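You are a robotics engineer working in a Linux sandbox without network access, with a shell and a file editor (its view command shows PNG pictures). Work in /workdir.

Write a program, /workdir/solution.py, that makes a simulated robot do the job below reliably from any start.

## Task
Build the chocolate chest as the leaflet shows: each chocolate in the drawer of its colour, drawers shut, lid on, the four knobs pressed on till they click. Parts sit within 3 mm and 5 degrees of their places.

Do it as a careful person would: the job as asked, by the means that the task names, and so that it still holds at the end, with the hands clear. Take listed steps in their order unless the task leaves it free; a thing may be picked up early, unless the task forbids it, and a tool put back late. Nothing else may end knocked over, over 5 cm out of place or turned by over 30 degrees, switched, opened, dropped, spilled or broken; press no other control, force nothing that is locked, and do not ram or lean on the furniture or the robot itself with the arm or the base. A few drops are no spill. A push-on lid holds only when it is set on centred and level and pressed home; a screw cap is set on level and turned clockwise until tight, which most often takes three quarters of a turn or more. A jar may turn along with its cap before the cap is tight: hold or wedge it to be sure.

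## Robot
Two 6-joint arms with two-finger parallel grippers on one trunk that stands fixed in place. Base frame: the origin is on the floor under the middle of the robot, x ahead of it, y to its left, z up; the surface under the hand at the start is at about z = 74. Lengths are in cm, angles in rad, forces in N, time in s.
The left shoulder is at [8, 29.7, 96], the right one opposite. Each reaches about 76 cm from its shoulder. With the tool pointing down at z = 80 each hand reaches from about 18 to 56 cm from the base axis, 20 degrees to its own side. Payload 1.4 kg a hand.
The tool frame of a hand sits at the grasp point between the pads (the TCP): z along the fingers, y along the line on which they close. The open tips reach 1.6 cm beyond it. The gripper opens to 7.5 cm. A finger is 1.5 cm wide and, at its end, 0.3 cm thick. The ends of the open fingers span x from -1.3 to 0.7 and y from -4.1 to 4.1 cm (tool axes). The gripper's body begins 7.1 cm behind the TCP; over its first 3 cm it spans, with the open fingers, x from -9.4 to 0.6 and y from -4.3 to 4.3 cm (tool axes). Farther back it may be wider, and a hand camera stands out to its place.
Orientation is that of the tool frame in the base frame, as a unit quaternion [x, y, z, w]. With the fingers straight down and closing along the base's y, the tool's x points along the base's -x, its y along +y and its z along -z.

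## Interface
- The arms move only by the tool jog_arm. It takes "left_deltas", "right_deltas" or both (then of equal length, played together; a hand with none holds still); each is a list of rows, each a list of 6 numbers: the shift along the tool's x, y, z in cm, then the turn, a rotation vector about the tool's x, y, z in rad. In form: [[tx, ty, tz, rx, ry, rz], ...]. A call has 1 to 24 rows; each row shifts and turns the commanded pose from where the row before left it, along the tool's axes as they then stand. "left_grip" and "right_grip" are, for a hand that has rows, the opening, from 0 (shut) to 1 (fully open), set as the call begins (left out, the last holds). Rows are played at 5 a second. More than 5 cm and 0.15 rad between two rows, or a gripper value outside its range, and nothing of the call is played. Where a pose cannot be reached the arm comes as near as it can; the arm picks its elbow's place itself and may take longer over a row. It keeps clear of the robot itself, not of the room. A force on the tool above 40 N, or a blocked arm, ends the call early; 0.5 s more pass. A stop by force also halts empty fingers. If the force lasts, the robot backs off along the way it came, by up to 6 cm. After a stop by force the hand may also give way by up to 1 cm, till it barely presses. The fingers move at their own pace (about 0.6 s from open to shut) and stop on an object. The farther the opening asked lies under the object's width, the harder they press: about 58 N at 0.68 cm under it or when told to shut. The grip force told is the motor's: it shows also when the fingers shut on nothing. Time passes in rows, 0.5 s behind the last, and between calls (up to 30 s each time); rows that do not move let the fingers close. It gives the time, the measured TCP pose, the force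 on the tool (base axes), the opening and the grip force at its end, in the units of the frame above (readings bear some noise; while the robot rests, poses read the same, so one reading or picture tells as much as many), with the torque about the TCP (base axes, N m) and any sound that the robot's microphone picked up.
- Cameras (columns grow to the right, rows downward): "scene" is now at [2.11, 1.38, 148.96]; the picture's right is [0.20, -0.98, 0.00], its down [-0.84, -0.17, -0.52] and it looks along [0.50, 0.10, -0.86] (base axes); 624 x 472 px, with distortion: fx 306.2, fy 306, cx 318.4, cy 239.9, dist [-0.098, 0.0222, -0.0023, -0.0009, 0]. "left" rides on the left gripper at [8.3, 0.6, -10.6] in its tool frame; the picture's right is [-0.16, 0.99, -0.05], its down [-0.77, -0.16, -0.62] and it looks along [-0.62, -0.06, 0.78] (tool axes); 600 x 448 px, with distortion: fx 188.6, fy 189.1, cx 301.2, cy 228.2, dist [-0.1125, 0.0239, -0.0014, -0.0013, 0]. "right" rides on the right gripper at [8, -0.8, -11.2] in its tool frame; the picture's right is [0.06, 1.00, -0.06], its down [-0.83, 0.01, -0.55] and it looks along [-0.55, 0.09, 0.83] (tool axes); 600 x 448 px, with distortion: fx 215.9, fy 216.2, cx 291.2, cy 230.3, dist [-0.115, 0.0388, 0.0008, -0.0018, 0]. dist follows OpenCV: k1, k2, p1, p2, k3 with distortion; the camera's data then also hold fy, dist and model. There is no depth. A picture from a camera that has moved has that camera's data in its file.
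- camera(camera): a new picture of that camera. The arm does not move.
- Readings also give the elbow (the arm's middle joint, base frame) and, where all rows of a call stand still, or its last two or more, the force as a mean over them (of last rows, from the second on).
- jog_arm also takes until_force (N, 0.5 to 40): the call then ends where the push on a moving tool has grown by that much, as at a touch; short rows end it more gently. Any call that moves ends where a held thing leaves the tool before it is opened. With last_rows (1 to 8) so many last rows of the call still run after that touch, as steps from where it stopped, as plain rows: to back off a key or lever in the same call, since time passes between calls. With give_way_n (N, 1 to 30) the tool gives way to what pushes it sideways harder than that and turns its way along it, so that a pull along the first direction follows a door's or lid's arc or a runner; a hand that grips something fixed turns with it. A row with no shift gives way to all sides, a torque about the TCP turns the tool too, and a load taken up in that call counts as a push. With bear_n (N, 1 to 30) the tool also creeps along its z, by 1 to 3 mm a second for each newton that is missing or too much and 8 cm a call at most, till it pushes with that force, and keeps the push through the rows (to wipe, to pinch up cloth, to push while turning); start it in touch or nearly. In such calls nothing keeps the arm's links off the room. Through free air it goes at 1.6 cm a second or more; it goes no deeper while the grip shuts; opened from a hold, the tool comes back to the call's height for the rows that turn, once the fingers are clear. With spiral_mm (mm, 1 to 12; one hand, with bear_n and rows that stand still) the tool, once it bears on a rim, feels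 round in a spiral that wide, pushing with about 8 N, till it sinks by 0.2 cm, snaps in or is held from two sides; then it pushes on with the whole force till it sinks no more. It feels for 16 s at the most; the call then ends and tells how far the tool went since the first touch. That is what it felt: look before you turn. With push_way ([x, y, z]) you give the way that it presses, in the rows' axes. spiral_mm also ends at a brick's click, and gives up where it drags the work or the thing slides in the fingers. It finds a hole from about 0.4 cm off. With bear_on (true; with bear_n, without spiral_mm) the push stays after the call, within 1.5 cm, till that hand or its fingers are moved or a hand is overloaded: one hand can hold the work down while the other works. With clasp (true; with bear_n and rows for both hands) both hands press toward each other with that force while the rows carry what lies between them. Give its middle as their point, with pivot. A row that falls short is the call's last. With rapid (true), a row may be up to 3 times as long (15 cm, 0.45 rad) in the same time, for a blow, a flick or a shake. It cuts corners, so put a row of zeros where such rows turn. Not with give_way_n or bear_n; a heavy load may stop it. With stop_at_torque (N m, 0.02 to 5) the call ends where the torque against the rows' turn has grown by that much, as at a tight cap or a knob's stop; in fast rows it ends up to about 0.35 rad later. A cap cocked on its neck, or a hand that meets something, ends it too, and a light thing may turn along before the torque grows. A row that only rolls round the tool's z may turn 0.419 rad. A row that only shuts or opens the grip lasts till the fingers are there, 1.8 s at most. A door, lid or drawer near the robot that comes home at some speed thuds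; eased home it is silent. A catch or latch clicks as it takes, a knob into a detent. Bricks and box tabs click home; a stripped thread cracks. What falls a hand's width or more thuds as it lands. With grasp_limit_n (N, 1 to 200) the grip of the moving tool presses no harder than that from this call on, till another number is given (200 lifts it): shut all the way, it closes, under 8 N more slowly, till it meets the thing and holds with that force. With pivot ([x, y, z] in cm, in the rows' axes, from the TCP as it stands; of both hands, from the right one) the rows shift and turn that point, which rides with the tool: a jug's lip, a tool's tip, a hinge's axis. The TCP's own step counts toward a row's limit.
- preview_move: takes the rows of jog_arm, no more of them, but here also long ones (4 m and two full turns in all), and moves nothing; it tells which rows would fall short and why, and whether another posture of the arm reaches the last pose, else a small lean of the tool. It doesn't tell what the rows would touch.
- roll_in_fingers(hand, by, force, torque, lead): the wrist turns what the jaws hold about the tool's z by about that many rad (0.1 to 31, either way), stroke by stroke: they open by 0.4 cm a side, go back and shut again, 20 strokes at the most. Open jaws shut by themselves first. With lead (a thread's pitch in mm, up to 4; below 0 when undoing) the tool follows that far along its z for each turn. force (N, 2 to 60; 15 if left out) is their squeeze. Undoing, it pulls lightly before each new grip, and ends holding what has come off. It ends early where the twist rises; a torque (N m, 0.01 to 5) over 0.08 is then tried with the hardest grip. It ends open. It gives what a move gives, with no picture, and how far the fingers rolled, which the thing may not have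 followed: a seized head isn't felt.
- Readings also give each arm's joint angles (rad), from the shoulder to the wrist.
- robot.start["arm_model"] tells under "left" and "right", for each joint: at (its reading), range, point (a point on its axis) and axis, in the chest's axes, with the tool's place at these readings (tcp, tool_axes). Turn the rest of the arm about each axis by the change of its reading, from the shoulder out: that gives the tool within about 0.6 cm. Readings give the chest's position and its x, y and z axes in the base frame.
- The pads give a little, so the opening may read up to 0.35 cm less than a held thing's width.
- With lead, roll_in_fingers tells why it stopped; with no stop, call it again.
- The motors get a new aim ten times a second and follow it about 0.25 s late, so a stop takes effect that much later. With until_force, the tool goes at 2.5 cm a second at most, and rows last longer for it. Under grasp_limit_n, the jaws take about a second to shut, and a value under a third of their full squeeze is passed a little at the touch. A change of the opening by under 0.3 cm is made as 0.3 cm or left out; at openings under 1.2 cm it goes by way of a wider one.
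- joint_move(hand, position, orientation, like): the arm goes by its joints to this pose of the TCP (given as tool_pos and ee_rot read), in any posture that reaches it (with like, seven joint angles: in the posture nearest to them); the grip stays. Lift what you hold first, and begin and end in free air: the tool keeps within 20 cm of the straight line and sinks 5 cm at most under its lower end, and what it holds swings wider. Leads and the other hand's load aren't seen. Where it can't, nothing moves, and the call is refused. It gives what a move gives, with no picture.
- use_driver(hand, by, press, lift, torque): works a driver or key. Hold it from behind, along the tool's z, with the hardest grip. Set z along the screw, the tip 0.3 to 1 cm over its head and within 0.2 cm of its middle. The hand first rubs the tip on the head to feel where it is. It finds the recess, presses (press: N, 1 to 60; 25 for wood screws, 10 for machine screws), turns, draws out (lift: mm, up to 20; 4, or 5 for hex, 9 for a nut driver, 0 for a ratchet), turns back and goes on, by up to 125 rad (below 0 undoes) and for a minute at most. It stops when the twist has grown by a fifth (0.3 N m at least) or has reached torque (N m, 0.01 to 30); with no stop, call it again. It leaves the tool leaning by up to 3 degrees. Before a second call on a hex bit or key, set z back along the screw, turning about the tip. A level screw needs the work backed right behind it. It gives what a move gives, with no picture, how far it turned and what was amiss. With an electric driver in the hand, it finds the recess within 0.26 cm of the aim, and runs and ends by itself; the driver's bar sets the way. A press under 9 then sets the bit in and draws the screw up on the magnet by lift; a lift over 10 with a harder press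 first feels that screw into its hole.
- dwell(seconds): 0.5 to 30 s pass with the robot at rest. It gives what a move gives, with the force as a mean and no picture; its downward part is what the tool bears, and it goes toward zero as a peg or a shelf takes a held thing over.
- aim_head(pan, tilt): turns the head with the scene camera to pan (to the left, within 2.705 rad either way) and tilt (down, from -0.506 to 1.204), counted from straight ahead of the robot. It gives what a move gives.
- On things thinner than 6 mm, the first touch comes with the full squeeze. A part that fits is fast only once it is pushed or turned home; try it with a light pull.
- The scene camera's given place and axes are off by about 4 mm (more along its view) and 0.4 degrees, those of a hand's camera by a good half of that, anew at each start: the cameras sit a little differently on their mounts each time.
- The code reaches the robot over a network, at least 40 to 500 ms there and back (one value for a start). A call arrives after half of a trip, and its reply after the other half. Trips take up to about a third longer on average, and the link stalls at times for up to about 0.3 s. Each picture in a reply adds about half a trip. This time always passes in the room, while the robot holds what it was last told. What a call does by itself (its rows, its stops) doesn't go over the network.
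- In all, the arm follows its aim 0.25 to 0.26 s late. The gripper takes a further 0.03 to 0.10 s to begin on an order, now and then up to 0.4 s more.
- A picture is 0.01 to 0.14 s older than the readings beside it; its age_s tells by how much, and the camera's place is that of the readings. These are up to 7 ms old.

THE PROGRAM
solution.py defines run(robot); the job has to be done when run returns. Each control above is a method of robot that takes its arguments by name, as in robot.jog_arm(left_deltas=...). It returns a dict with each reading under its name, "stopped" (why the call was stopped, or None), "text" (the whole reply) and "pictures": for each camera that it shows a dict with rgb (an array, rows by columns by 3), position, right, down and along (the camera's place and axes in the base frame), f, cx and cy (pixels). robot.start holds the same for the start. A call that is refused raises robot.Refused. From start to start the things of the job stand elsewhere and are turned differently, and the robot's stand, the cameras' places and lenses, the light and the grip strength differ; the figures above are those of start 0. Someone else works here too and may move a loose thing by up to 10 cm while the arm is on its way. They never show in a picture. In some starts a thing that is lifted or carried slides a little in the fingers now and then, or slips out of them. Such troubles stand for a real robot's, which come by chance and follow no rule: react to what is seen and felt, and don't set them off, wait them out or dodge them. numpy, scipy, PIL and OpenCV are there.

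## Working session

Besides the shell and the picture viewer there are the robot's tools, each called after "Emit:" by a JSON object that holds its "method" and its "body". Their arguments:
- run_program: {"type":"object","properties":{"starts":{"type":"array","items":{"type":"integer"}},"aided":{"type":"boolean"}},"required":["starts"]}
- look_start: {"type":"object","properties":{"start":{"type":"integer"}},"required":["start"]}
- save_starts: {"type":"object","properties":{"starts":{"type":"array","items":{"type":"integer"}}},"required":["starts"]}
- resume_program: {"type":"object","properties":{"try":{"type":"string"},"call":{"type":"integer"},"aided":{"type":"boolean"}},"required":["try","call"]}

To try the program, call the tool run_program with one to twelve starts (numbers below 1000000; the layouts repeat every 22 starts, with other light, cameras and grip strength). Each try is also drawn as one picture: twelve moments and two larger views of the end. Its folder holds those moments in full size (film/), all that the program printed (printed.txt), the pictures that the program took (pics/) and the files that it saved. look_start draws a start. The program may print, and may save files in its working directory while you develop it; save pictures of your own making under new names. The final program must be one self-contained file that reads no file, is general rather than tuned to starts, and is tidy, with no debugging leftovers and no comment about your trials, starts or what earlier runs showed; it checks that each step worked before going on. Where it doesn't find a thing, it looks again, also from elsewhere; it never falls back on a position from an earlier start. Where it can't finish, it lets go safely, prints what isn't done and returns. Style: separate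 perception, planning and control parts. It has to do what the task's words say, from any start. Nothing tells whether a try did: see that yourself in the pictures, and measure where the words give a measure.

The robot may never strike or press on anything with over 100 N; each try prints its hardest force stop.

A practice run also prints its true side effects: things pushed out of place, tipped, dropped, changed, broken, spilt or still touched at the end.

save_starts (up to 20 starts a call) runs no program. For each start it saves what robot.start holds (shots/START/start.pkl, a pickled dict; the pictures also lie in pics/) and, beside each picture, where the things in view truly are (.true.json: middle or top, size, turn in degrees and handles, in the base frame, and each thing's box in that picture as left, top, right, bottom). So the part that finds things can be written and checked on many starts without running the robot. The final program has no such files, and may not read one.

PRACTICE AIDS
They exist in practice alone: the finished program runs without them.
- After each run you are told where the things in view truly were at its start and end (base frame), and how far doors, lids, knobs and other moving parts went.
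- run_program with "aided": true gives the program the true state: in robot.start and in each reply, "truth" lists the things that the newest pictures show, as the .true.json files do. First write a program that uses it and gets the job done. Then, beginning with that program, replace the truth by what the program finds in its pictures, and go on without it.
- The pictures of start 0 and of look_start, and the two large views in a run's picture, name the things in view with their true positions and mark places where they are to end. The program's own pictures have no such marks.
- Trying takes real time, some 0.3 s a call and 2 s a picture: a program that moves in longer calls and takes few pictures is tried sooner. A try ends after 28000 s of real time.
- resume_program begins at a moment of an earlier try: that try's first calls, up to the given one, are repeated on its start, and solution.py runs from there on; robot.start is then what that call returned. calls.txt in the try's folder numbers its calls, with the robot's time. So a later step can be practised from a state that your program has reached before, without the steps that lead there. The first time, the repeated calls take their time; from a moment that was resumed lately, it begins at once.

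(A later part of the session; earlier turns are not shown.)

```bash
cd /workdir && cat src/e_belief.py src/f_tracker.py
```

```text
# =============================================================================
# Perception 2: one Kalman filter over the parts' poses and the robot's own errors
# =============================================================================

ON_TABLE = np.array([1, 1, 0, 0, 0, 0.2])
ANY_WAY = np.array([1, 1, 1, 0.2, 0.2, 0.2])
ON_PADS = np.array([1, 0.05, 1, 0.01, 0.25, 0.01])
JOINT_PLAY = 0.0034
JOINT_DRIFT = np.array([1.5, 1.2, 1.2, 2.0, 2.0, 2.5]) / 1000


class Part:
    """A thing on the table (parent None), in a hand (parent is its name) or on another part."""

    def __init__(self, kind, flavour=None):
        self.kind, self.flavour = kind, flavour
        self.name = f"{flavour} {kind}" if flavour else kind
        self.shape = shape_of(kind, flavour)
        self.colour = COLOUR[flavour or MAIN_COLOUR.get(kind, "wood")]
        self.is_round = kind in ("chocolate", "knob")
        self.parent, self.local = None, np.eye(4)
        self.located, self.facing = False, 0.0

    def root(self):
        return self.parent.root() if isinstance(self.parent, Part) else self


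def nudged(T, d):
    """T shifted and turned about its own origin, along the axes that it is given in."""
    return pose(T[:3, 3] + d[:3], rot_exp(d[3:]) @ T[:3, :3])


class Belief:
    def __init__(self, start):
        self.mean, self.cov, self.slots = np.zeros(0), np.zeros((0, 0)), {}
        self.parts, self.arms, self.mounts = [], {}, {}
        self.declare("scale", [0.05], [0.98])
        self.declare("table", [0.8], [TABLE_HEIGHT])
        self.declare("scene", [0.35, 0.35, 0.5, 0.006, 0.006, 0.006])
        for hand in HANDS:
            self.declare((hand, "offset"), [0.015] * 3 + [0.05] * 3)
            self.declare((hand, "play"), [0.001] * 6, [-JOINT_PLAY] + [-0.0007] * 5)
            self.declare((hand, "sag"), [0.0015] * 3 + [0.003] * 3)
            self.declare((hand, "drift"), JOINT_DRIFT)
            self.declare((hand, "base"), [1.2] * 3 + [0.006, 0.012, 0], [0, 0, 0, 0, -0.01, 0])
            self.declare((hand, "mount"), [0.18] * 3 + [0.004] * 3)
        self.read(start)
        for hand in HANDS:
            told = forward(hand, self.arms[hand].q)
            self.mounts[hand] = inv(told) @ camera_pose(start["pictures"][hand])
            T, J = self.frame(hand)
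            self.update((adjoint(pose(-T[:3, 3])) @ J)[:3], np.eye(3) / 0.7 ** 2,
                        (told[:3, 3] - T[:3, 3]) / 0.7 ** 2)

    def declare(self, name, sigma, mean=None):
        size, extra = len(self.mean), len(sigma)
        self.slots[name] = slice(size, size + extra)
        self.mean = np.append(self.mean, np.zeros(extra) if mean is None else mean)
        self.cov = np.pad(self.cov, (0, extra))
        self.loosen(name, sigma)

    def __getitem__(self, name):
        return self.mean[self.slots[name]]

    @property
    def scale(self):
        return self["scale"][0]

    @property
    def table(self):
        return self["table"][0]

    def scaled(self, T):
        return pose(T[:3, 3] * self.scale, T[:3, :3])

    def loosen(self, name, sigma, keep=1.0):
        slot = self.slots[name]
        self.cov[slot] *= keep
        self.cov[:, slot] *= keep
        self.cov[slot, slot] += np.diag(np.square(sigma))

    def update(self, J, information, pull):
        """Take in a measurement of J @ change, given as information matrix and vector."""
        cross = self.cov @ J.T
        gain = cross @ np.linalg.inv(np.eye(len(J)) + information @ J @ cross)
        self.mean += gain @ pull
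        self.cov -= gain @ information @ cross.T
        self.cov = (self.cov + self.cov.T) / 2
        for part in self.parts:
            part.local = nudged(part.local, self[part])
            self[part][:] = 0

    # The robot

    def read(self, reply):
        for hand in HANDS:
            q = joints_from_reading(hand, reply[hand + "_joint angles"])
            finer = inverse(hand, pose(reply[hand + "_tool_pos"], forward(hand, q)[:3, :3]), -0.1)
            if finer is not None and abs(finer - q).max() < 0.02:
                q = finer
            last = self.arms.get(hand, SimpleNamespace(q=q, play=np.zeros(6)))
            self.arms[hand] = SimpleNamespace(
                q=q, gap=reply[hand + "_finger_gap"],
                play=np.clip(last.play + (q - last.q) / JOINT_PLAY, -1, 1))
            travel = abs(q - last.q).max()
            keep = math.exp(-travel / 0.2 - 0.08 * (travel > 0.002))
            self[hand, "drift"][:] *= keep
            self.loosen((hand, "drift"), JOINT_DRIFT * math.sqrt(1 - keep ** 2), keep)

    @staticmethod
    def joint_terms(hand, q, play):
        load = gravity_torques(hand, q)
        sag = np.concatenate([load[:3] - [0, 7, 6], np.tanh(load[3:] / 0.1)])
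        return {"offset": 1, "drift": 1, "play": play, "sag": sag}

    def joint_error(self, hand, q, play=0):
        return sum(self[hand, name] * k for name, k in self.joint_terms(hand, q, play).items())

    def base_error(self, hand):
        return nudged(pose(ARM_BASE[hand]), self[hand, "base"]) @ pose(-ARM_BASE[hand])

    def tool_at(self, hand, q):
        """Where the tool truly is when the motors stand at q, leaving out the small errors."""
        return self.base_error(hand) @ forward(hand, q + self[hand, "offset"])

    def motors_for(self, hand, T, margin=0.0):
        """The reverse of tool_at; None if the pose is out of reach."""
        q = inverse(hand, inv(self.base_error(hand)) @ T, -0.2)
        if q is None:
            return None
        q = q - self[hand, "offset"]
        return q if joint_room(q) > margin else None

    def columns(self, name, block):
        J = np.zeros((len(block), len(self.mean)))
        J[:, self.slots[name]] = block
        return J

    def frame(self, thing):
        """The pose of the table, a hand or a part, and how it moves with the state."""
        if thing is None:
            return pose(Z * self.table), self.columns("table", np.eye(6)[:, 2:3])
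        if isinstance(thing, Part):
            carrier, J = self.frame(thing.parent)
            T = carrier @ thing.local
            return T, J + self.columns(thing, adjoint(pose(T[:3, 3], carrier[:3, :3])))
        arm = self.arms[thing]
        terms = self.joint_terms(thing, arm.q, arm.play)
        T, points, axes = chain(thing, arm.q + sum(self[thing, n] * k for n, k in terms.items()))
        screws = np.vstack([np.cross(points, axes).T, axes.T])
        J = sum(self.columns((thing, name), screws * k) for name, k in terms.items())
        return (self.base_error(thing) @ T,
                J + self.columns((thing, "base"), adjoint(pose(ARM_BASE[thing]))))

    def pose(self, thing):
        return self.frame(thing)[0]

    def camera(self, name, told=None):
        if name == "scene":
            T = told @ twist(self["scene"])
            return T, self.columns("scene", adjoint(T))
        tool, J = self.frame(name)
        T = tool @ self.mounts[name] @ twist(self[name, "mount"])
        return T, J + self.columns((name, "mount"), adjoint(T))

    def robot_bodies(self, hand, q=None, gap=None):
        """Gripper, camera and links as (shape, pose, scale), as they are or at motor angles q."""
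        arm = self.arms[hand]
        tool = self.pose(hand) if q is None else self.tool_at(hand, q)
        links = link_poses(hand, (arm.q if q is None else q) + self[hand, "offset"])
        return [(gripper_shape(round(max(arm.gap if gap is None else gap, 0) * 50) / 50), tool, 1),
                (CAMERA_SHAPE, tool @ self.mounts[hand], 1)] + [
                    (shape, self.base_error(hand) @ T, 1) for shape, T in links]

    # The parts

    def add_part(self, kind, flavour=None):
        part = Part(kind, flavour)
        self.parts.append(part)
        self.declare(part, np.zeros(6))
        return part

    def located(self):
        return [part for part in self.parts if part.located and part.root().located]

    def family(self, part):
        """The part and all that it carries."""
        return [part] + [kin for child in self.parts if child.parent is part and child.located
                         for kin in self.family(child)]

    def put(self, part, parent, local, sigma):
        part.parent, part.local, part.located = parent, local, True
        self.loosen(part, sigma, keep=0)

    def attach(self, part, parent):
        """Let the part ride on another parent from now on, without moving it."""
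        (T, J), (carrier, carrier_J) = self.frame(part), self.frame(parent)
        change = np.eye(len(self.mean))
        change[self.slots[part]] = adjoint(inv(pose(T[:3, 3], carrier[:3, :3]))) @ (J - carrier_J)
        self.cov = change @ self.cov @ change.T
        part.parent, part.local = parent, inv(carrier) @ T


# =============================================================================
# Perception 3: fitting the models to a picture
# =============================================================================

TELLING = np.array([0.3, 0.5, 1, 1, 1, 1, 1, 1, 0, 0.6, 0, 0], np.float32)
FACING_SURE = 1.0
HALF_TURN = pose(R=rot_z(math.pi))


class View:
    """One picture, taken while the robot stood as the belief has it."""

    def __init__(self, belief, name, lens, shot):
        self.belief, self.name, self.lens = belief, name, lens
        self.told, self.image = camera_pose(shot), lens.develop(shot["rgb"])
        self.hsv = to_hsv(cv2.GaussianBlur(self.image, (0, 0), 0.7))
        self.cache, self.fits = {}, {}

    def camera(self):
        return self.belief.camera(self.name, self.told)

    def colour_map(self, colour, level=0):
        """Likeness to a colour, halved in size `level` times."""
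        if (colour, level) not in self.cache:
            self.cache[colour, level] = (cv2.pyrDown(self.colour_map(colour, level - 1)) if level
                                         else likeness(self.hsv, colour))
        return self.cache[colour, level]

    def bodies(self):
        """All that may show, as {thing: (shape, pose in the camera's frame, scale)}."""
        belief, back = self.belief, inv(self.camera()[0])
        placed = {part: (part.shape, back @ belief.pose(part), belief.scale)
                  for part in belief.located()}
        for hand in HANDS:
            for i, (shape, T, _) in enumerate(belief.robot_bodies(hand)):
                if i == 0 or hand != self.name:
                    placed[(hand, i) if i else hand] = (shape, back @ T, 1)
        return placed

    def stage(self, placed):
        return Stage(self.lens, placed, inv(self.camera()[0]) @ pose(Z * (self.belief.table + MAT)))

    def confirms(self, part):
        return part in self.fits and self.fits[part].good

    def denies(self, part):
        return part in self.fits and not self.fits[part].good and self.fits[part].shown > 0.35


def may_hide(body, other_body):
    (a, near), (b, far) = ((apply(T, s.middle * k), s.radius * k) for s, T, k in (body, other_body))
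    cones = sum(math.asin(r / norm(c)) if r < norm(c) else math.pi for c, r in ((a, near), (b, far)))
    return math.acos(np.clip(unit(a) @ unit(b), -1, 1)) < cones + 0.1


class Fit:
    """Fits one body to a view. `spread` is the covariance of its twist and growth."""

    def __init__(self, view, body, others, spread):
        self.view, self.body, self.spread = view, body, spread
        self.others = [b for b in others if may_hide(body, b)]
        self.mat = inv(view.camera()[0]) @ pose(Z * (view.belief.table + MAT))
        self.change = np.zeros(7)
        self.good, self.support, self.fill, self.shown = False, 0.0, 0.0, 0.0
        if not self.trace():
            return
        doubt = self.doubt()
        if doubt > 2.0:
            self.lock_on(doubt)
            if not self.trace():
                return
        if doubt > 1.0:
            self.snap(5)
            self.snap(4)
            if not self.trace():
                return
        self.snap(3)
        self.snap(2)
        self.judge()

    def placed(self):
        shape, T, scale = self.body
        return shape, twist(self.change[:6]) @ T, scale * (1 + self.change[6])

    def trace(self):
        shape, T, _ = self.placed()
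        lens = self.view.lens
        self.zoom = lens.f / max(norm(apply(T, shape.middle)), 8.0)
        self.stage = Stage(lens, [self.placed()] + self.others, self.mat)
        self.outline = self.stage.outline(0, np.clip(self.zoom * shape.radius / 20, 1.2, 5.0))
        self.traced_at = self.change.copy()
        self.motion = pixel_jacobian(lens, self.outline.points, T[:3, 3])
        self.across = np.einsum("ni,nik->nk", self.outline.normals, self.motion)
        return len(self.across) >= 8

    def doubt(self):
        return math.sqrt(np.mean(np.sum(self.across @ self.spread * self.across, axis=1)))

    def lock_on(self, doubt):
        """A random search, from blurred to sharp, for the pose that puts the colours right."""
        pick = slice(None, None, len(self.across) // 90 + 1)
        o, rng = self.outline, np.random.default_rng(0)
        top = int(np.clip(math.log2(min(doubt, self.zoom * self.body[0].radius / 2)), 1, 4))
        spread, prior = self.spread * 2, np.linalg.pinv(self.spread, hermitian=True)
        for level in np.round(np.linspace(top, 0, 6)).astype(int):
            values, vectors = np.linalg.eigh(spread)
            trials = self.change + rng.normal(size=(300, 7)) * np.sqrt(abs(values)) @ vectors.T
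            pixels = (o.pixels[pick] + np.einsum("nik,mk->mni", self.motion[pick], trials))
            pixels, score = pixels / 2 ** level, 0
            for colour in np.unique([o.before[pick], o.after[pick]]):
                sign = (o.after[pick] == colour) * 1.0 - (o.before[pick] == colour)
                if TELLING[colour] and sign.any():
                    step, at = (o.normals[pick] * sign[:, None])[sign != 0] * 1.2, pixels[:, sign != 0]
                    chart = self.view.colour_map(colour, level)
                    score = score + TELLING[colour] * (sample(chart, at + step)
                                                       - 0.8 * sample(chart, at - step)).sum(axis=1)
            score = score / pixels.shape[1] - 0.002 * np.sum(trials @ prior * trials, axis=1)
            best = trials[np.argsort(-score)[:24]]
            self.change, spread = best[:10].mean(axis=0), np.cov(best.T) + 0.08 * spread

    def snap(self, reach):
        """Pull the outline onto the nearest fitting edges."""
        moved = SimpleNamespace(**vars(self.outline))
        moved.pixels = moved.pixels + self.motion @ (self.change - self.traced_at)
        offsets, quality = match_edges(self.view.image, moved, reach)
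        J, aim = self.across, offsets + self.across @ self.change
        weight = min(1.0, 1.5 / math.sqrt(len(J))) / (0.4 ** 2 + (0.02 * self.zoom) ** 2)
        for width in (reach * 0.7, reach * 0.5, reach * 0.4, reach * 0.4):
            w = weight * quality / (1 + ((aim - J @ self.change) / width) ** 2) ** 2
            self.information, self.pull = J.T * w @ J, J.T * w @ aim
            self.change = self.spread @ np.linalg.solve(
                np.eye(7) + self.information @ self.spread, self.pull)
        self.matched = (quality > 0.25) & (abs(aim - J @ self.change) < 0.8 + 0.02 * self.zoom)

    def judge(self):
        """Share of the edges found, share of the surface in the right colour, share unhidden."""
        stage, count = self.stage, len(self.body[0].solids)
        low = np.maximum(stage.low[:count].min(axis=0), -200)
        high = np.minimum(stage.high[:count].max(axis=0), np.add(stage.lens.size, 200))
        pixels = low + (high - low) * (np.mgrid[:18, :18].reshape(2, -1).T + 0.5) / 18
        shown = stage.cast(pixels)[1]
        own = (stage.body[shown] == 0) & lookup(stage.lens.valid, pixels)
        alone = Stage(stage.lens, stage.placed[:1], self.mat).cast(pixels)[1] >= 0
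        colours = stage.colours[shown[own]]
        fit = likeness(lookup(self.view.hsv, pixels[own]), colours)
        self.fill = (fit * TELLING[colours]).sum() / max(TELLING[colours].sum(), 1e-6)
        self.fill = min(1.0, self.fill + 0.15 * self.body[0].is_round.all())
        self.shown = own.sum() / max(alone.sum(), 1)
        sure = np.where(self.outline.polarity == 0, 1.0, 0.3)
        self.support = (self.matched * sure).sum() / sure.sum()
        self.good = self.support > 0.45 and self.fill > 0.5 and self.support + self.fill > 1.2

    def surprise(self, spread):
        """How badly the fit goes with a tighter spread (a chi-square)."""
        free = self.change
        bound = spread @ np.linalg.solve(np.eye(7) + self.information @ spread, self.pull)
        return (bound @ (self.pull - self.information @ bound)
                + (free - bound) @ (2 * self.pull - self.information @ (free + bound)))


def relative(view, thing):
    """How a thing's twist in the camera's frame, and its growth, depend on the state."""
    belief, (camera, camera_J) = view.belief, view.camera()
    growth = belief.columns("scale", [[isinstance(thing, Part) / belief.scale]])
    return np.vstack([adjoint(inv(camera)) @ (belief.frame(thing)[1] - camera_J), growth])


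def freedom(part):
    if part.parent in HANDS:
        return ON_PADS + np.array([0, 0.1, 0, 0.1, 0, 0.1]) * (part.kind == "lid")
    return ON_TABLE if part.parent is None else ANY_WAY


def check_facing(view, drawer):
    """Weigh which end of a drawer shows the gold peg, and turn the model round if need be."""
    placed = view.bodies()
    _, T, scale = placed[drawer]
    lens, stage = view.lens, view.stage(list(placed.values()))
    for sign, end in ((1, T), (-1, T @ HALF_TURN)):
        peg = apply(end, (PEG[:3, 3] - Y * 0.3) * scale)
        face = apply(end, (PEG[:3, 3] + [(x, -0.02, z) for x in (-1.5, 1.5) for z in (-0.5, 0, 0.5)])
                     * scale)
        points = np.vstack([peg, face])
        size = 0.4 * lens.f / peg[2]
        if (-unit(peg) @ -end[:3, 1] < 0.25 or size < 2.2 or not lens.sees(points).all()
                or (stage.cast(lens.project(points))[0] < points[:, 2] - 0.8).any()):
            continue
        spots = lens.project(peg) + np.mgrid[-3:4, -3:4].T * size / 5
        plain = np.median(sample(view.image, lens.project(face)[None])[0], axis=0)
        basis = np.c_[plain, unit(np.array([1.0, 0.8, 0.35])) * norm(plain)]
        gold = np.linalg.lstsq(basis, sample(view.image, spots).reshape(-1, 3).T, rcond=None)[0][1]
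        drawer.facing += sign * np.clip((gold.max() - 0.28) / 0.15, -1, 1) * min(size / 3, 2)
    if drawer.facing < 0:
        drawer.local, drawer.facing = drawer.local @ HALF_TURN, -drawer.facing


def track_part(view, part, slack):
    """Fit a part that may have shifted by about `slack`, and update the belief."""
    belief, J, placed = view.belief, relative(view, part), view.bodies()
    kin_seen = any(view.confirms(kin) for kin in belief.family(part.root()))
    movers = {part} if kin_seen else {part, part.root()}
    spread = J @ belief.cov @ J.T
    loose = np.hstack([J[:, belief.slots[m]] * freedom(m) * slack for m in movers])
    fit = Fit(view, placed.pop(part), list(placed.values()), spread * 1.5 + loose @ loose.T)
    if fit.good:
        if fit.surprise(spread) > 16:
            for mover in movers:
                belief.loosen(mover, freedom(mover) * max(slack, 0.2))
        belief.update(J, fit.information, fit.pull)
        if part.kind == "drawer" and part.facing < 3 * FACING_SURE:
            check_facing(view, part)
    view.fits[part] = fit
    return fit.good


def track_fingers(view):
    """The hand's own fingers tell how its camera sits on the bracket."""
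    belief, J, placed = view.belief, relative(view, view.name), view.bodies()
    fit = Fit(view, placed.pop(view.name), list(placed.values()), J @ belief.cov @ J.T)
    if fit.good:
        belief.update(J, fit.information * 0.3, fit.pull * 0.3)
    view.fits[view.name] = fit


def track(view, focus=(), most=7):
    """Update the belief by the parts in focus and the other parts that show best."""
    belief, placed = view.belief, view.bodies()
    sizes = {}
    for part in belief.located():
        shape, T, scale = placed[part]
        points = apply(T, shape.skin[::len(shape.skin) // 40 + 1] * scale)
        share = view.lens.sees(points).mean()
        edge_on = part.kind == "divider" and part.parent == view.name
        if shape.traced.any() and not edge_on and share > (0.1 if part in focus else 0.5):
            sizes[part] = share * shape.radius / norm(points.mean(axis=0))
    for rank, part in enumerate(sorted(sizes, key=sizes.get, reverse=True)):
        if part in focus:
            track_part(view, part, 0.08) or track_part(view, part, 0.7)
        elif rank < most:
            track_part(view, part, 0.04)
```

```bash
cd /workdir && cat src/d_picture.py src/g_search.py
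```

```text
# =============================================================================
# Perception 1: pictures, colours and edges
# =============================================================================

BORDER = 30
NEAR = 1.0
TABLE_HEIGHT = 74.0
TABLE_TINT = np.array([-0.2, -0.15])
WORK_AREA = np.mgrid[28:60:1.5, -20:42:1.5].reshape(2, -1).T


def camera_pose(shot):
    u, _, v = np.linalg.svd(np.c_[shot["right"], shot["down"], shot["along"]])
    return pose(shot["position"], u @ v)


class Lens:
    """A camera's pictures as an ideal pinhole would take them."""

    def __init__(self, shot):
        height, width = shot["rgb"].shape[:2]
        self.f = shot["f"]
        self.centre = np.array([shot["cx"], shot["cy"]]) + BORDER
        self.size = (width + 2 * BORDER, height + 2 * BORDER)
        real = np.array([[self.f, 0, shot["cx"]], [0, shot.get("fy", self.f), shot["cy"]], [0, 0, 1]])
        ideal = np.array([[self.f, 0, self.centre[0]], [0, self.f, self.centre[1]], [0, 0, 1]])
        self.maps = cv2.initUndistortRectifyMap(real, np.array(shot.get("dist", [0.0] * 5)), None,
                                                ideal, self.size, cv2.CV_32FC1)
        self.valid = ((self.maps[0] > 3) & (self.maps[0] < width - 4)
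                      & (self.maps[1] > 3) & (self.maps[1] < height - 4))
        self.gain = np.ones(3, np.float32)
        self.balance(shot)

    def balance(self, shot):
        """Take out the colour cast, by the green of the table."""
        spots = np.c_[WORK_AREA, np.full(len(WORK_AREA), TABLE_HEIGHT)]
        points = apply(inv(camera_pose(shot)), spots)
        flat = cv2.blur(cv2.remap(np.asarray(shot["rgb"], "f4"), *self.maps, cv2.INTER_LINEAR), (5, 5))
        pixels = lookup(flat, self.project(points[self.sees(points)])) + 1
        pixels = pixels[(pixels[:, 1] > 50) & (pixels[:, 1] < 245)]
        if len(pixels) < 30:
            return
        tint = np.log(pixels[:, ::2] / pixels[:, 1:2])
        alike = norm(tint[:, None] - tint, axis=2) < 0.06
        common = alike.sum(axis=1) > 0.4 * alike.sum(axis=1).max()
        green = tint[common][tint[common].sum(axis=1).argmin()]
        for _ in range(4):
            green = np.median(tint[norm(tint - green, axis=1) < 0.1], axis=0)
        red, blue = np.exp(TABLE_TINT - green)
        self.gain = np.array([red, 1, blue], np.float32)

    def develop(self, rgb):
        flat = cv2.remap(np.asarray(rgb, np.float32), *self.maps, cv2.INTER_LINEAR,
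                         borderMode=cv2.BORDER_REPLICATE)
        glare = ramp(flat.min(axis=2, keepdims=True), 225, 250)
        return (flat + np.maximum(flat - 235, 0) * 1.5) * (self.gain + (1 - self.gain) * glare)

    def project(self, points):
        return points[..., :2] / np.maximum(points[..., 2:], 1e-3) * self.f + self.centre

    def rays(self, pixels):
        flat = (np.asarray(pixels, float) - self.centre) / self.f
        return np.concatenate([flat, np.ones_like(flat[..., :1])], axis=-1)

    def sees(self, points):
        return (points[..., 2] > NEAR) & lookup(self.valid, self.project(points))


def lookup(image, pixels):
    column = np.clip(pixels[..., 0] + 0.5, 0, image.shape[1] - 1).astype(int)
    row = np.clip(pixels[..., 1] + 0.5, 0, image.shape[0] - 1).astype(int)
    return image[row, column]


def sample(image, pixels):
    return cv2.remap(image, pixels.astype(np.float32), None, cv2.INTER_LINEAR,
                     borderMode=cv2.BORDER_REPLICATE)


def ramp(x, zero, one):
    return np.clip((x - zero) / (one - zero), 0, 1)


# Hue and its half-width in degrees, then where the saturation fades in and out.
PALETTE = {
    "table": (133, 24, 0.08, 0.135, 0.24, 0.31),
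    "white": (0, 400, -1.0, 0.0, 0.13, 0.22),
    "pink": (335, 26, 0.11, 0.19, 0.45, 0.53),
    "gold": (45, 18, 0.30, 0.44, 2.0, 3.0),
    "red": (356, 14, 0.42, 0.52, 2.0, 3.0),
    "green": (133, 22, 0.23, 0.31, 2.0, 3.0),
    "blue": (206, 18, 0.22, 0.33, 2.0, 3.0),
    "purple": (268, 22, 0.14, 0.24, 2.0, 3.0),
    "wood": (42, 25, 0.10, 0.17, 0.38, 0.48),
    "black": (0, 400, -1.0, 0.0, 0.32, 0.5),
    "brown": (10, 400, -1.0, 0.0, 2.0, 3.0),
    "unknown": (0, 400, -1.0, 0.0, 2.0, 3.0),
}
PALETTE_ROWS = np.array([PALETTE[name] for name in COLOURS], np.float32)


def to_hsv(rgb):
    return cv2.cvtColor(np.asarray(rgb, np.float32), cv2.COLOR_RGB2HSV)


def likeness(hsv, colour):
    """How well pixels fit a colour (an index, or an array of them), from 0 to 1."""
    hue, width, s0, s1, s2, s3 = np.moveaxis(PALETTE_ROWS[colour], -1, 0)
    h, s, v = np.moveaxis(hsv, -1, 0)
    off = 180 - abs(abs(h - hue) - 180)
    s = s * (1 + (colour == COLOUR["white"]) * 0.55 * ramp(abs(h - 133), 80, 20))
    fit = ramp(off, width + 12, width) * ramp(s, s0, s1) * ramp(s, s3, s2)
    dark = (colour == COLOUR["black"]) | (colour == COLOUR["brown"])
    floor = np.where(colour == COLOUR["white"], np.float32(35), np.float32(8))
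    return (fit * np.where(dark, ramp(v, 110, 75), ramp(v, floor, floor * 1.6))).astype("f4")


class Stage:
    """Bodies in a camera's frame. `placed` lists (shape, pose, scale); `mat` is the table top."""

    def __init__(self, lens, placed, mat):
        self.lens, self.placed = lens, placed
        self.up, self.level = mat[:3, 2], mat[:3, 2] @ mat[:3, 3]
        self.planes = np.vstack([moved_planes(s.planes, T, k) for s, T, k in placed]).astype("f4")
        self.colours = np.concatenate([s.colours for s, _, _ in placed] + [[COLOUR["table"]]])
        counts = [len(s.solids) for s, _, _ in placed]
        self.first = np.cumsum([0] + counts)
        self.body = np.append(np.repeat(np.arange(len(placed)), counts), -1)
        corners = np.vstack([apply(T, s.boxes * k) for s, T, k in placed])
        pixels = lens.project(corners)
        self.low, self.high = pixels.min(axis=1) - 1, pixels.max(axis=1) + 1
        self.low[corners[..., 2].max(axis=1) < NEAR] = 1e9

    def cast(self, pixels, skip=None):
        """Depth, solid (-1 for none) and surface normal of what each pixel shows."""
        u, v = pixels[:, :1], pixels[:, 1:]
        ray, piece = np.nonzero((u > self.low[:, 0]) & (u < self.high[:, 0])
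                                & (v > self.low[:, 1]) & (v < self.high[:, 1]))
        planes = self.planes[piece]
        slope = np.einsum("npk,nk->np", planes[..., :3], self.lens.rays(pixels).astype("f4")[ray])
        slope[abs(slope) < 1e-7] = 1e-7
        reach = -planes[..., 3] / slope
        entries = np.where(slope < 0, reach, -1e9)
        face = entries.argmax(axis=1)
        entry = entries[np.arange(len(face)), face]
        hit = (entry < np.where(slope > 0, reach, 1e9).min(axis=1)) & (entry > 0)
        if skip is not None:
            hit &= piece != skip[ray]
        order = np.nonzero(hit)[0][np.argsort(-entry[hit])]
        depth, shown = np.full(len(pixels), 1e3), np.full(len(pixels), -1)
        normal = np.tile(self.up, (len(pixels), 1))
        depth[ray[order]], shown[ray[order]] = entry[order], piece[order]
        normal[ray[order]] = planes[order, face[order], :3]
        return depth, shown, normal

    def above_mat(self, points):
        return points + np.outer(np.maximum(self.level - points @ self.up, 0), self.up)

    def edge_points(self, index, spacing):
        """Points on a body's edges and round outlines, with their normals in the picture."""
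        shape, T, scale = self.placed[index]
        keep = shape.traced[shape.owner]
        points = self.above_mat(apply(T, shape.points[keep] * scale))
        run = (self.lens.project(points + 0.35 * shape.tangents[keep] @ T[:3, :3].T)
               - self.lens.project(points))
        owner = shape.owner[keep]
        for k in np.nonzero(shape.is_round & shape.traced)[0]:
            corners = self.above_mat(apply(T, shape.solids[k].corners * scale))
            if corners[:, 2].min() < NEAR:
                continue
            rim = corners[cv2.convexHull(self.lens.project(corners).astype("f4"),
                                         returnPoints=False)[:, 0]]
            ahead = np.roll(rim, -1, axis=0)
            for share in (0.25, 0.75):
                points = np.vstack([points, rim + share * (ahead - rim)])
                run = np.vstack([run, (self.lens.project(ahead) - self.lens.project(rim)) / 2])
                owner = np.append(owner, np.full(len(rim), k))
        seen = self.lens.sees(points)
        travelled = np.cumsum(np.minimum(norm(run, axis=1), spacing) * seen) / spacing
        keep = np.diff(np.floor(travelled + 0.5), prepend=0) > 0
        run = unit(run[keep])
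        return points[keep], np.c_[run[:, 1], -run[:, 0]], owner[keep]

    def outline(self, index, spacing=3.0):
        """The visible edge points of a body, with what is to be seen on either side."""
        shape = self.placed[index][0]
        points, normals, owner = self.edge_points(index, spacing)
        pixels, own = self.lens.project(points), owner + self.first[index]
        is_round = shape.is_round[owner]
        steps = np.array([-3.5, -1.7, -0.25, 0.25, 1.7, 3.5])
        probes = pixels + steps[:, None, None] * normals
        depth, shown, facing = (a.reshape(6, len(points), *a.shape[1:]) for a in self.cast(
            probes.reshape(-1, 2), np.tile(np.where(is_round, own, -1), 6)))
        visible = self.cast(pixels, np.where(is_round, own, -1))[0] > points[:, 2] - 0.04
        shown[:3, is_round] = own[is_round]
        colours = self.colours[shown]
        same = colours[2] == colours[3]
        brighter = (facing[3] - facing[2]) @ self.up * (colours[2] != COLOUR["black"])
        foreign = (colours == COLOUR["black"]) & (self.body[shown] != index)
        hidden = (foreign | (colours == COLOUR["unknown"])).any(axis=0)
        keep = (visible & ~hidden & (shown[2:4] == own).any(axis=0)
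                & (~same | (abs(brighter) > 0.5) & ~is_round))
        keep &= same | (colours[1] != colours[4]) | (abs(brighter) > 0.5)
        return SimpleNamespace(points=points[keep], pixels=pixels[keep], normals=normals[keep],
                               before=colours[1][keep], after=colours[4][keep], owner=owner[keep],
                               polarity=(np.sign(brighter) * same)[keep])


def match_edges(image, outline, reach):
    """For each outline point: how far along its normal the edge lies, and how sure that is."""
    count = len(outline.pixels)
    steps = np.arange(-2 * reach - 4, 2 * reach + 5) / 2
    line = outline.pixels[:, None] + steps[:, None] * outline.normals[:, None]
    along = (outline.normals[:, ::-1] * [1.2, -1.2])[:, None]
    profile = (sample(image, line - along) + sample(image, line) + sample(image, line + along)) / 3
    change = profile[:, 4:-2] - profile[:, 2:-4]
    strength = norm(change, axis=2)
    left, middle, right = strength[:, :-2], strength[:, 1:-1], strength[:, 2:]
    hsv = to_hsv(profile)
    before = likeness(hsv, outline.before[:, None])
    after = likeness(hsv, outline.after[:, None])
    fades = np.where(outline.before[:, None] == COLOUR["table"], 0, before[:, :-8] - before[:, 8:])
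    grows = np.where(outline.after[:, None] == COLOUR["table"], 0, after[:, 8:] - after[:, :-8])
    fit = np.where((outline.before == outline.after)[:, None],
                   np.maximum(before[:, :-8], after[:, 8:]), np.maximum(fades, grows))
    agrees = change[:, 1:-1].sum(axis=2) * outline.polarity[:, None] >= 0
    contrast = middle / (hsv[:, 4:-4, 2] + 30)
    quality = (ramp(fit, 0.05, 0.6) * ramp(contrast, 0.02, 0.10) * agrees
               * (middle >= left) * (middle > right))
    offsets = steps[4:-4]
    best = (quality * np.sqrt(middle) * np.exp(-(offsets / reach) ** 2)).argmax(axis=1)
    pick = np.arange(count), best
    bend = np.minimum(left[pick] - 2 * middle[pick] + right[pick], -1e-6)
    return offsets[best] + np.clip((left[pick] - right[pick]) / bend, -1, 1) / 4, quality[pick]


def pixel_jacobian(lens, points, origin):
    """How pixels move with a twist in the camera's frame, and with growth about `origin`."""
    x, y, z = points.T
    zero = np.zeros_like(z)
    shift = lens.f * np.stack([np.c_[1 / z, zero, -x / z ** 2], np.c_[zero, 1 / z, -y / z ** 2]], 1)
    turn = np.cross(points[:, None], shift)
    return np.concatenate([shift, turn, shift @ (points - origin)[:, :, None]], axis=2)


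# =============================================================================
# Perception 4: finding parts anywhere on the table, and reading the leaflet
# =============================================================================

QUARTER = math.pi / 2
TIPPED = {"drawer": [rot_y(QUARTER), rot_y(-QUARTER), rot_x(-QUARTER), rot_y(math.pi)],
          "shelf": [rot_x(QUARTER), rot_x(math.pi)],
          "divider": [rot_y(QUARTER)],
          "chocolate": [rot_x(QUARTER)],
          "knob": [rot_x(QUARTER - 0.14)]}


def resting(part, R, scale, height=0.0):
    """The pose over the table's origin in which the part, turned by R, just touches it."""
    turned_skin = part.shape.skin @ R.T * scale
    middle = R @ part.shape.middle * scale
    return pose((-middle[0], -middle[1], height - turned_skin[:, 2].min()), R)


def on_level(view, pixels, height):
    """Where the pixels' rays meet the level `height` above the table."""
    camera = view.camera()[0]
    rays = view.lens.rays(pixels) @ camera[:3, :3].T
    drop = view.belief.table + height - camera[2, 3]
    return camera[:3, 3] + rays * drop / np.minimum(rays[..., 2:], -1e-3)


def table_outline(view):
    """The corners of the green table top, as far as the view shows it."""
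    green = view.colour_map(COLOUR["table"], 1) * view.lens.valid[::2, ::2] > 0.6
    green = cv2.morphologyEx(green.astype("u1"), cv2.MORPH_OPEN, np.ones((3, 3), "u1"))
    brightness = view.hsv[::2, ::2, 2]
    green &= brightness > 0.55 * (brightness * green).sum() / (green.sum() + 1)
    _, labels, stats, _ = cv2.connectedComponentsWithStats(green)
    areas = stats[1:, cv2.CC_STAT_AREA]
    large = np.isin(labels, 1 + np.nonzero(areas > areas.sum() / 20)[0])
    spots = on_level(view, np.argwhere(large)[:, ::-1] * 2, 0)[:, :2]
    spots = np.vstack([spots[norm(spots - WORK_AREA.mean(axis=0), axis=1) < 70], WORK_AREA])
    return cv2.convexHull(spots.astype("f4"))


def inside(outline, point):
    return cv2.pointPolygonTest(outline, (float(point[0]), float(point[1])), True)


def blobs(view, colour, placed, join=0):
    """Middles and areas of the patches of a colour that no known body accounts for."""
    known = np.zeros(view.image.shape[:2], "u1")
    for shape, T, scale in placed:
        for piece in shape.solids:
            if piece.colour == colour or piece.colour >= COLOUR["wood"]:
                corners = apply(T, piece.corners * scale)
                if (corners[:, 2] > NEAR).sum() > 2:
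                    pixels = view.lens.project(corners[corners[:, 2] > NEAR])
                    cv2.fillConvexPoly(known, cv2.convexHull(pixels.round().astype("i4")), 1)
    mask = (view.colour_map(colour) > 0.5) & view.lens.valid
    mask = (mask & (cv2.dilate(known, np.ones((3, 3), "u1")) == 0)).astype("u1")
    mask = cv2.morphologyEx(mask, cv2.MORPH_CLOSE if join > 0 else cv2.MORPH_OPEN,
                            np.ones((abs(join) + 1,) * 2, "u1"))
    _, _, stats, middles = cv2.connectedComponentsWithStats(mask)
    return middles[1:], stats[1:, cv2.CC_STAT_AREA]


def match_shapes(view, pieces, colour, others, poses, middle):
    """Slide the outline of `pieces` at each pose over the picture; gives overlaps and poses."""
    lens, back, scale = view.lens, inv(view.camera()[0]), view.belief.scale
    centre, depth = lens.project(apply(back, middle)), apply(back, middle)[2]
    corners = np.vstack([apply(back @ T, pieces[0][0].boxes.reshape(-1, 3) * scale) for T in poses])
    if corners[:, 2].min() < NEAR:
        return []
    step = max(abs(lens.project(corners) - centre).max() / 13, 0.4)
    level = int(np.clip(math.log2(step) + 0.3, 0, 4))
    window, patch = (centre + np.mgrid[-n:n + 1, -n:n + 1].T * step for n in (27, 17))
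    near = [b for b in others if may_hide((pieces[0][0], back @ poses[0], 2 * scale), b)]
    stage = view.stage(near or others[:1])
    distance, shown = (a.reshape(55, 55) for a in stage.cast(window.reshape(-1, 2))[:2])
    open_view = ((distance > depth) & lookup(lens.valid, window)).astype("f4")
    bare = open_view * (shown < 0)
    mat = bare * sample(view.colour_map(COLOUR["table"], level), window / 2 ** level)
    charts, found = {}, []

    def overlap(chart, mask):
        return cv2.matchTemplate(chart, mask.astype("f4"), cv2.TM_CCORR)

    for T in poses:
        model = view.stage([(shape, back @ T @ local, scale) for shape, local in pieces])
        colours = model.colours[model.cast(patch.reshape(-1, 2))[1]].reshape(35, 35)
        weights = np.where(colours == COLOUR["table"], 0, TELLING[colours])
        hits = 0
        for c in {colour, *np.unique(colours[weights > 0])}:
            if c not in charts:
                charts[c] = (sample(view.colour_map(c, level), window / 2 ** level) * open_view
                             * (stage.colours[shown] != c))
            hits = hits + overlap(charts[c], weights * (colours == c))
        body = (colours != COLOUR["table"]).astype("u1")
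        rim = (cv2.dilate(body, np.ones((9, 9), "u1")) - body) * TELLING[colour]
        score = hits / (overlap(0.3 + 0.7 * open_view, weights) + overlap(charts[colour], rim) + 1)
        score *= overlap(mat, rim) >= 0.25 * overlap(bare, rim) - 4
        _, best, _, place = cv2.minMaxLoc(score)
        spot = on_level(view, centre + (np.array(place) - 10) * step, middle[2] - view.belief.table)
        found.append((best, shifted(T, spot - middle)))
    return found


def find(view, part, table, turns=(np.eye(3),), height=0.0, least=0.45):
    """Search a view for a part that rests on the table in one of the given ways."""
    belief, scale = view.belief, view.belief.scale
    pieces = [(kin.shape, inv(belief.pose(part)) @ belief.pose(kin)) for kin in belief.family(part)]
    if height:
        pieces.append((shape_of("stand"), pose(-Z * height)))
    part.located = False
    others, back = list(view.bodies().values()), inv(view.camera()[0])
    join = {"carcass": 6, "lid": 6, "shelf": -3}.get(part.kind, 0)
    size = np.prod((part.shape.high - part.shape.low).clip(1.5) * scale) ** (1 / 3)
    matches = []
    for pixel, area in zip(*blobs(view, part.colour, others, join)):
        for R in turns:
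            rise = apply(resting(part, R, scale, height), part.shape.middle * scale)[2]
            middle = on_level(view, pixel, rise)
            share = area / (size * view.lens.f / apply(back, middle)[2]) ** 2
            if area < 6 or not 0.1 < share < 6 or inside(table, middle) < -1:
                continue
            yaws = [0] if part.is_round and abs(R[2, 2]) > 0.99 else np.arange(24) * math.pi / 12
            if part.kind in ("lid", "shelf", "divider", "drawer") and abs(R[2, 2]) > 0.99:
                yaws = yaws[:12]
            poses = [shifted(resting(part, rot_z(yaw) @ R, scale, height), middle - Z * rise)
                     for yaw in yaws]
            matches += match_shapes(view, pieces, part.colour, others, poses, middle)
    best, most = None, 0
    for overlap, T in sorted(matches, key=lambda match: -match[0])[:6]:
        if overlap < least:
            break
        loose = np.vstack([adjoint(back @ pose(T[:3, 3])) * [0.6, 0.6, 0.3, 0.01, 0.01, 0.12],
                           np.zeros(6)])
        spread = loose @ loose.T + np.diag([0] * 6 + [belief.cov[0, 0]])
        fit = Fit(view, (part.shape, back @ T, scale),
                  others + [(shape, back @ T @ local, scale) for shape, local in pieces[1:]], spread)
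        if fit.good and overlap + fit.support + fit.fill > most:
            best, most = inv(back) @ fit.placed()[1], overlap + fit.support + fit.fill
            foot = on_level(view, view.lens.project(apply(back, best[:3, 3])), T[2, 3] - belief.table)
            best = pose(foot - Z * belief.table, rot_z(yaw_of(best @ inv(T))) @ T[:3, :3])
    if best is not None:
        lean = np.array([0, 0, 0.06, 0.04, 0.04, 0]) * (height > 0)
        belief.put(part, None, best, np.array([1, 1, 0, 0, 0, 0.1]) + lean)
        part.facing = 0.0
        track_part(view, part, 0.0)
    return part.located


# Where each bay's colour is printed, in cm to the right and up: the drawer in its panel, in that
# panel's list of parts, and its chocolate in the next panel's list.
LEAFLET_MARKS = ([(0, 0), (6.2, 5.4), (16.6, 5.4)], [(2.2, -1.0), (3.4, 5.4), (13.8, 5.4)],
                 [(-10.7, -7.6), (-4.1, -3.7), (6.3, -3.8)], [(-8.5, -8.5), (-6.9, -3.7), (3.5, -3.8)])


def read_leaflet(view):
    """How well each order of the colours over the bays fits the leaflet, from 0 to 1."""
    back, density = inv(view.camera()[0]), 2.5
    across, up = np.meshgrid(np.arange(-42, 42, 1 / density), np.arange(0, 45, 1 / density))
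    points = np.dstack([across, up, 0 * up])
    votes = dict.fromkeys(itertools.permutations(FLAVOURS), 0.0)
    for distance, yaw in itertools.product((70, 77, 84, 91), np.linspace(-0.4, 0.4, 9)):
        sheet = pose((distance, 15, view.belief.table), rot_z(yaw) @ rot_y(0.4) @ np.c_[-Y, Z, -X])
        flat = sample(view.image, view.lens.project(apply(back @ sheet, points)))
        hsv = to_hsv(flat / cv2.medianBlur(flat.clip(1, 255).astype("u1"), 25) * 160)
        bays = [{} for _ in BAYS]
        for flavour in FLAVOURS:
            chart = cv2.dilate(cv2.blur(likeness(hsv, COLOUR[flavour]), (3, 3)), None) + 0.05
            for bay, marks in zip(bays, LEAFLET_MARKS):
                bay[flavour] = np.prod([np.roll(chart, (-round(y * density), -round(x * density)),
                                                (0, 1)) for x, y in marks], axis=0)
        for a, b, c, d in votes:
            upper_row = cv2.dilate(bays[2][c] * bays[3][d], None, iterations=3)
            fit = float((bays[0][a] * bays[1][b] * upper_row).max()) ** (1 / 12)
            votes[a, b, c, d] = max(votes[a, b, c, d], fit)
    return votes
```

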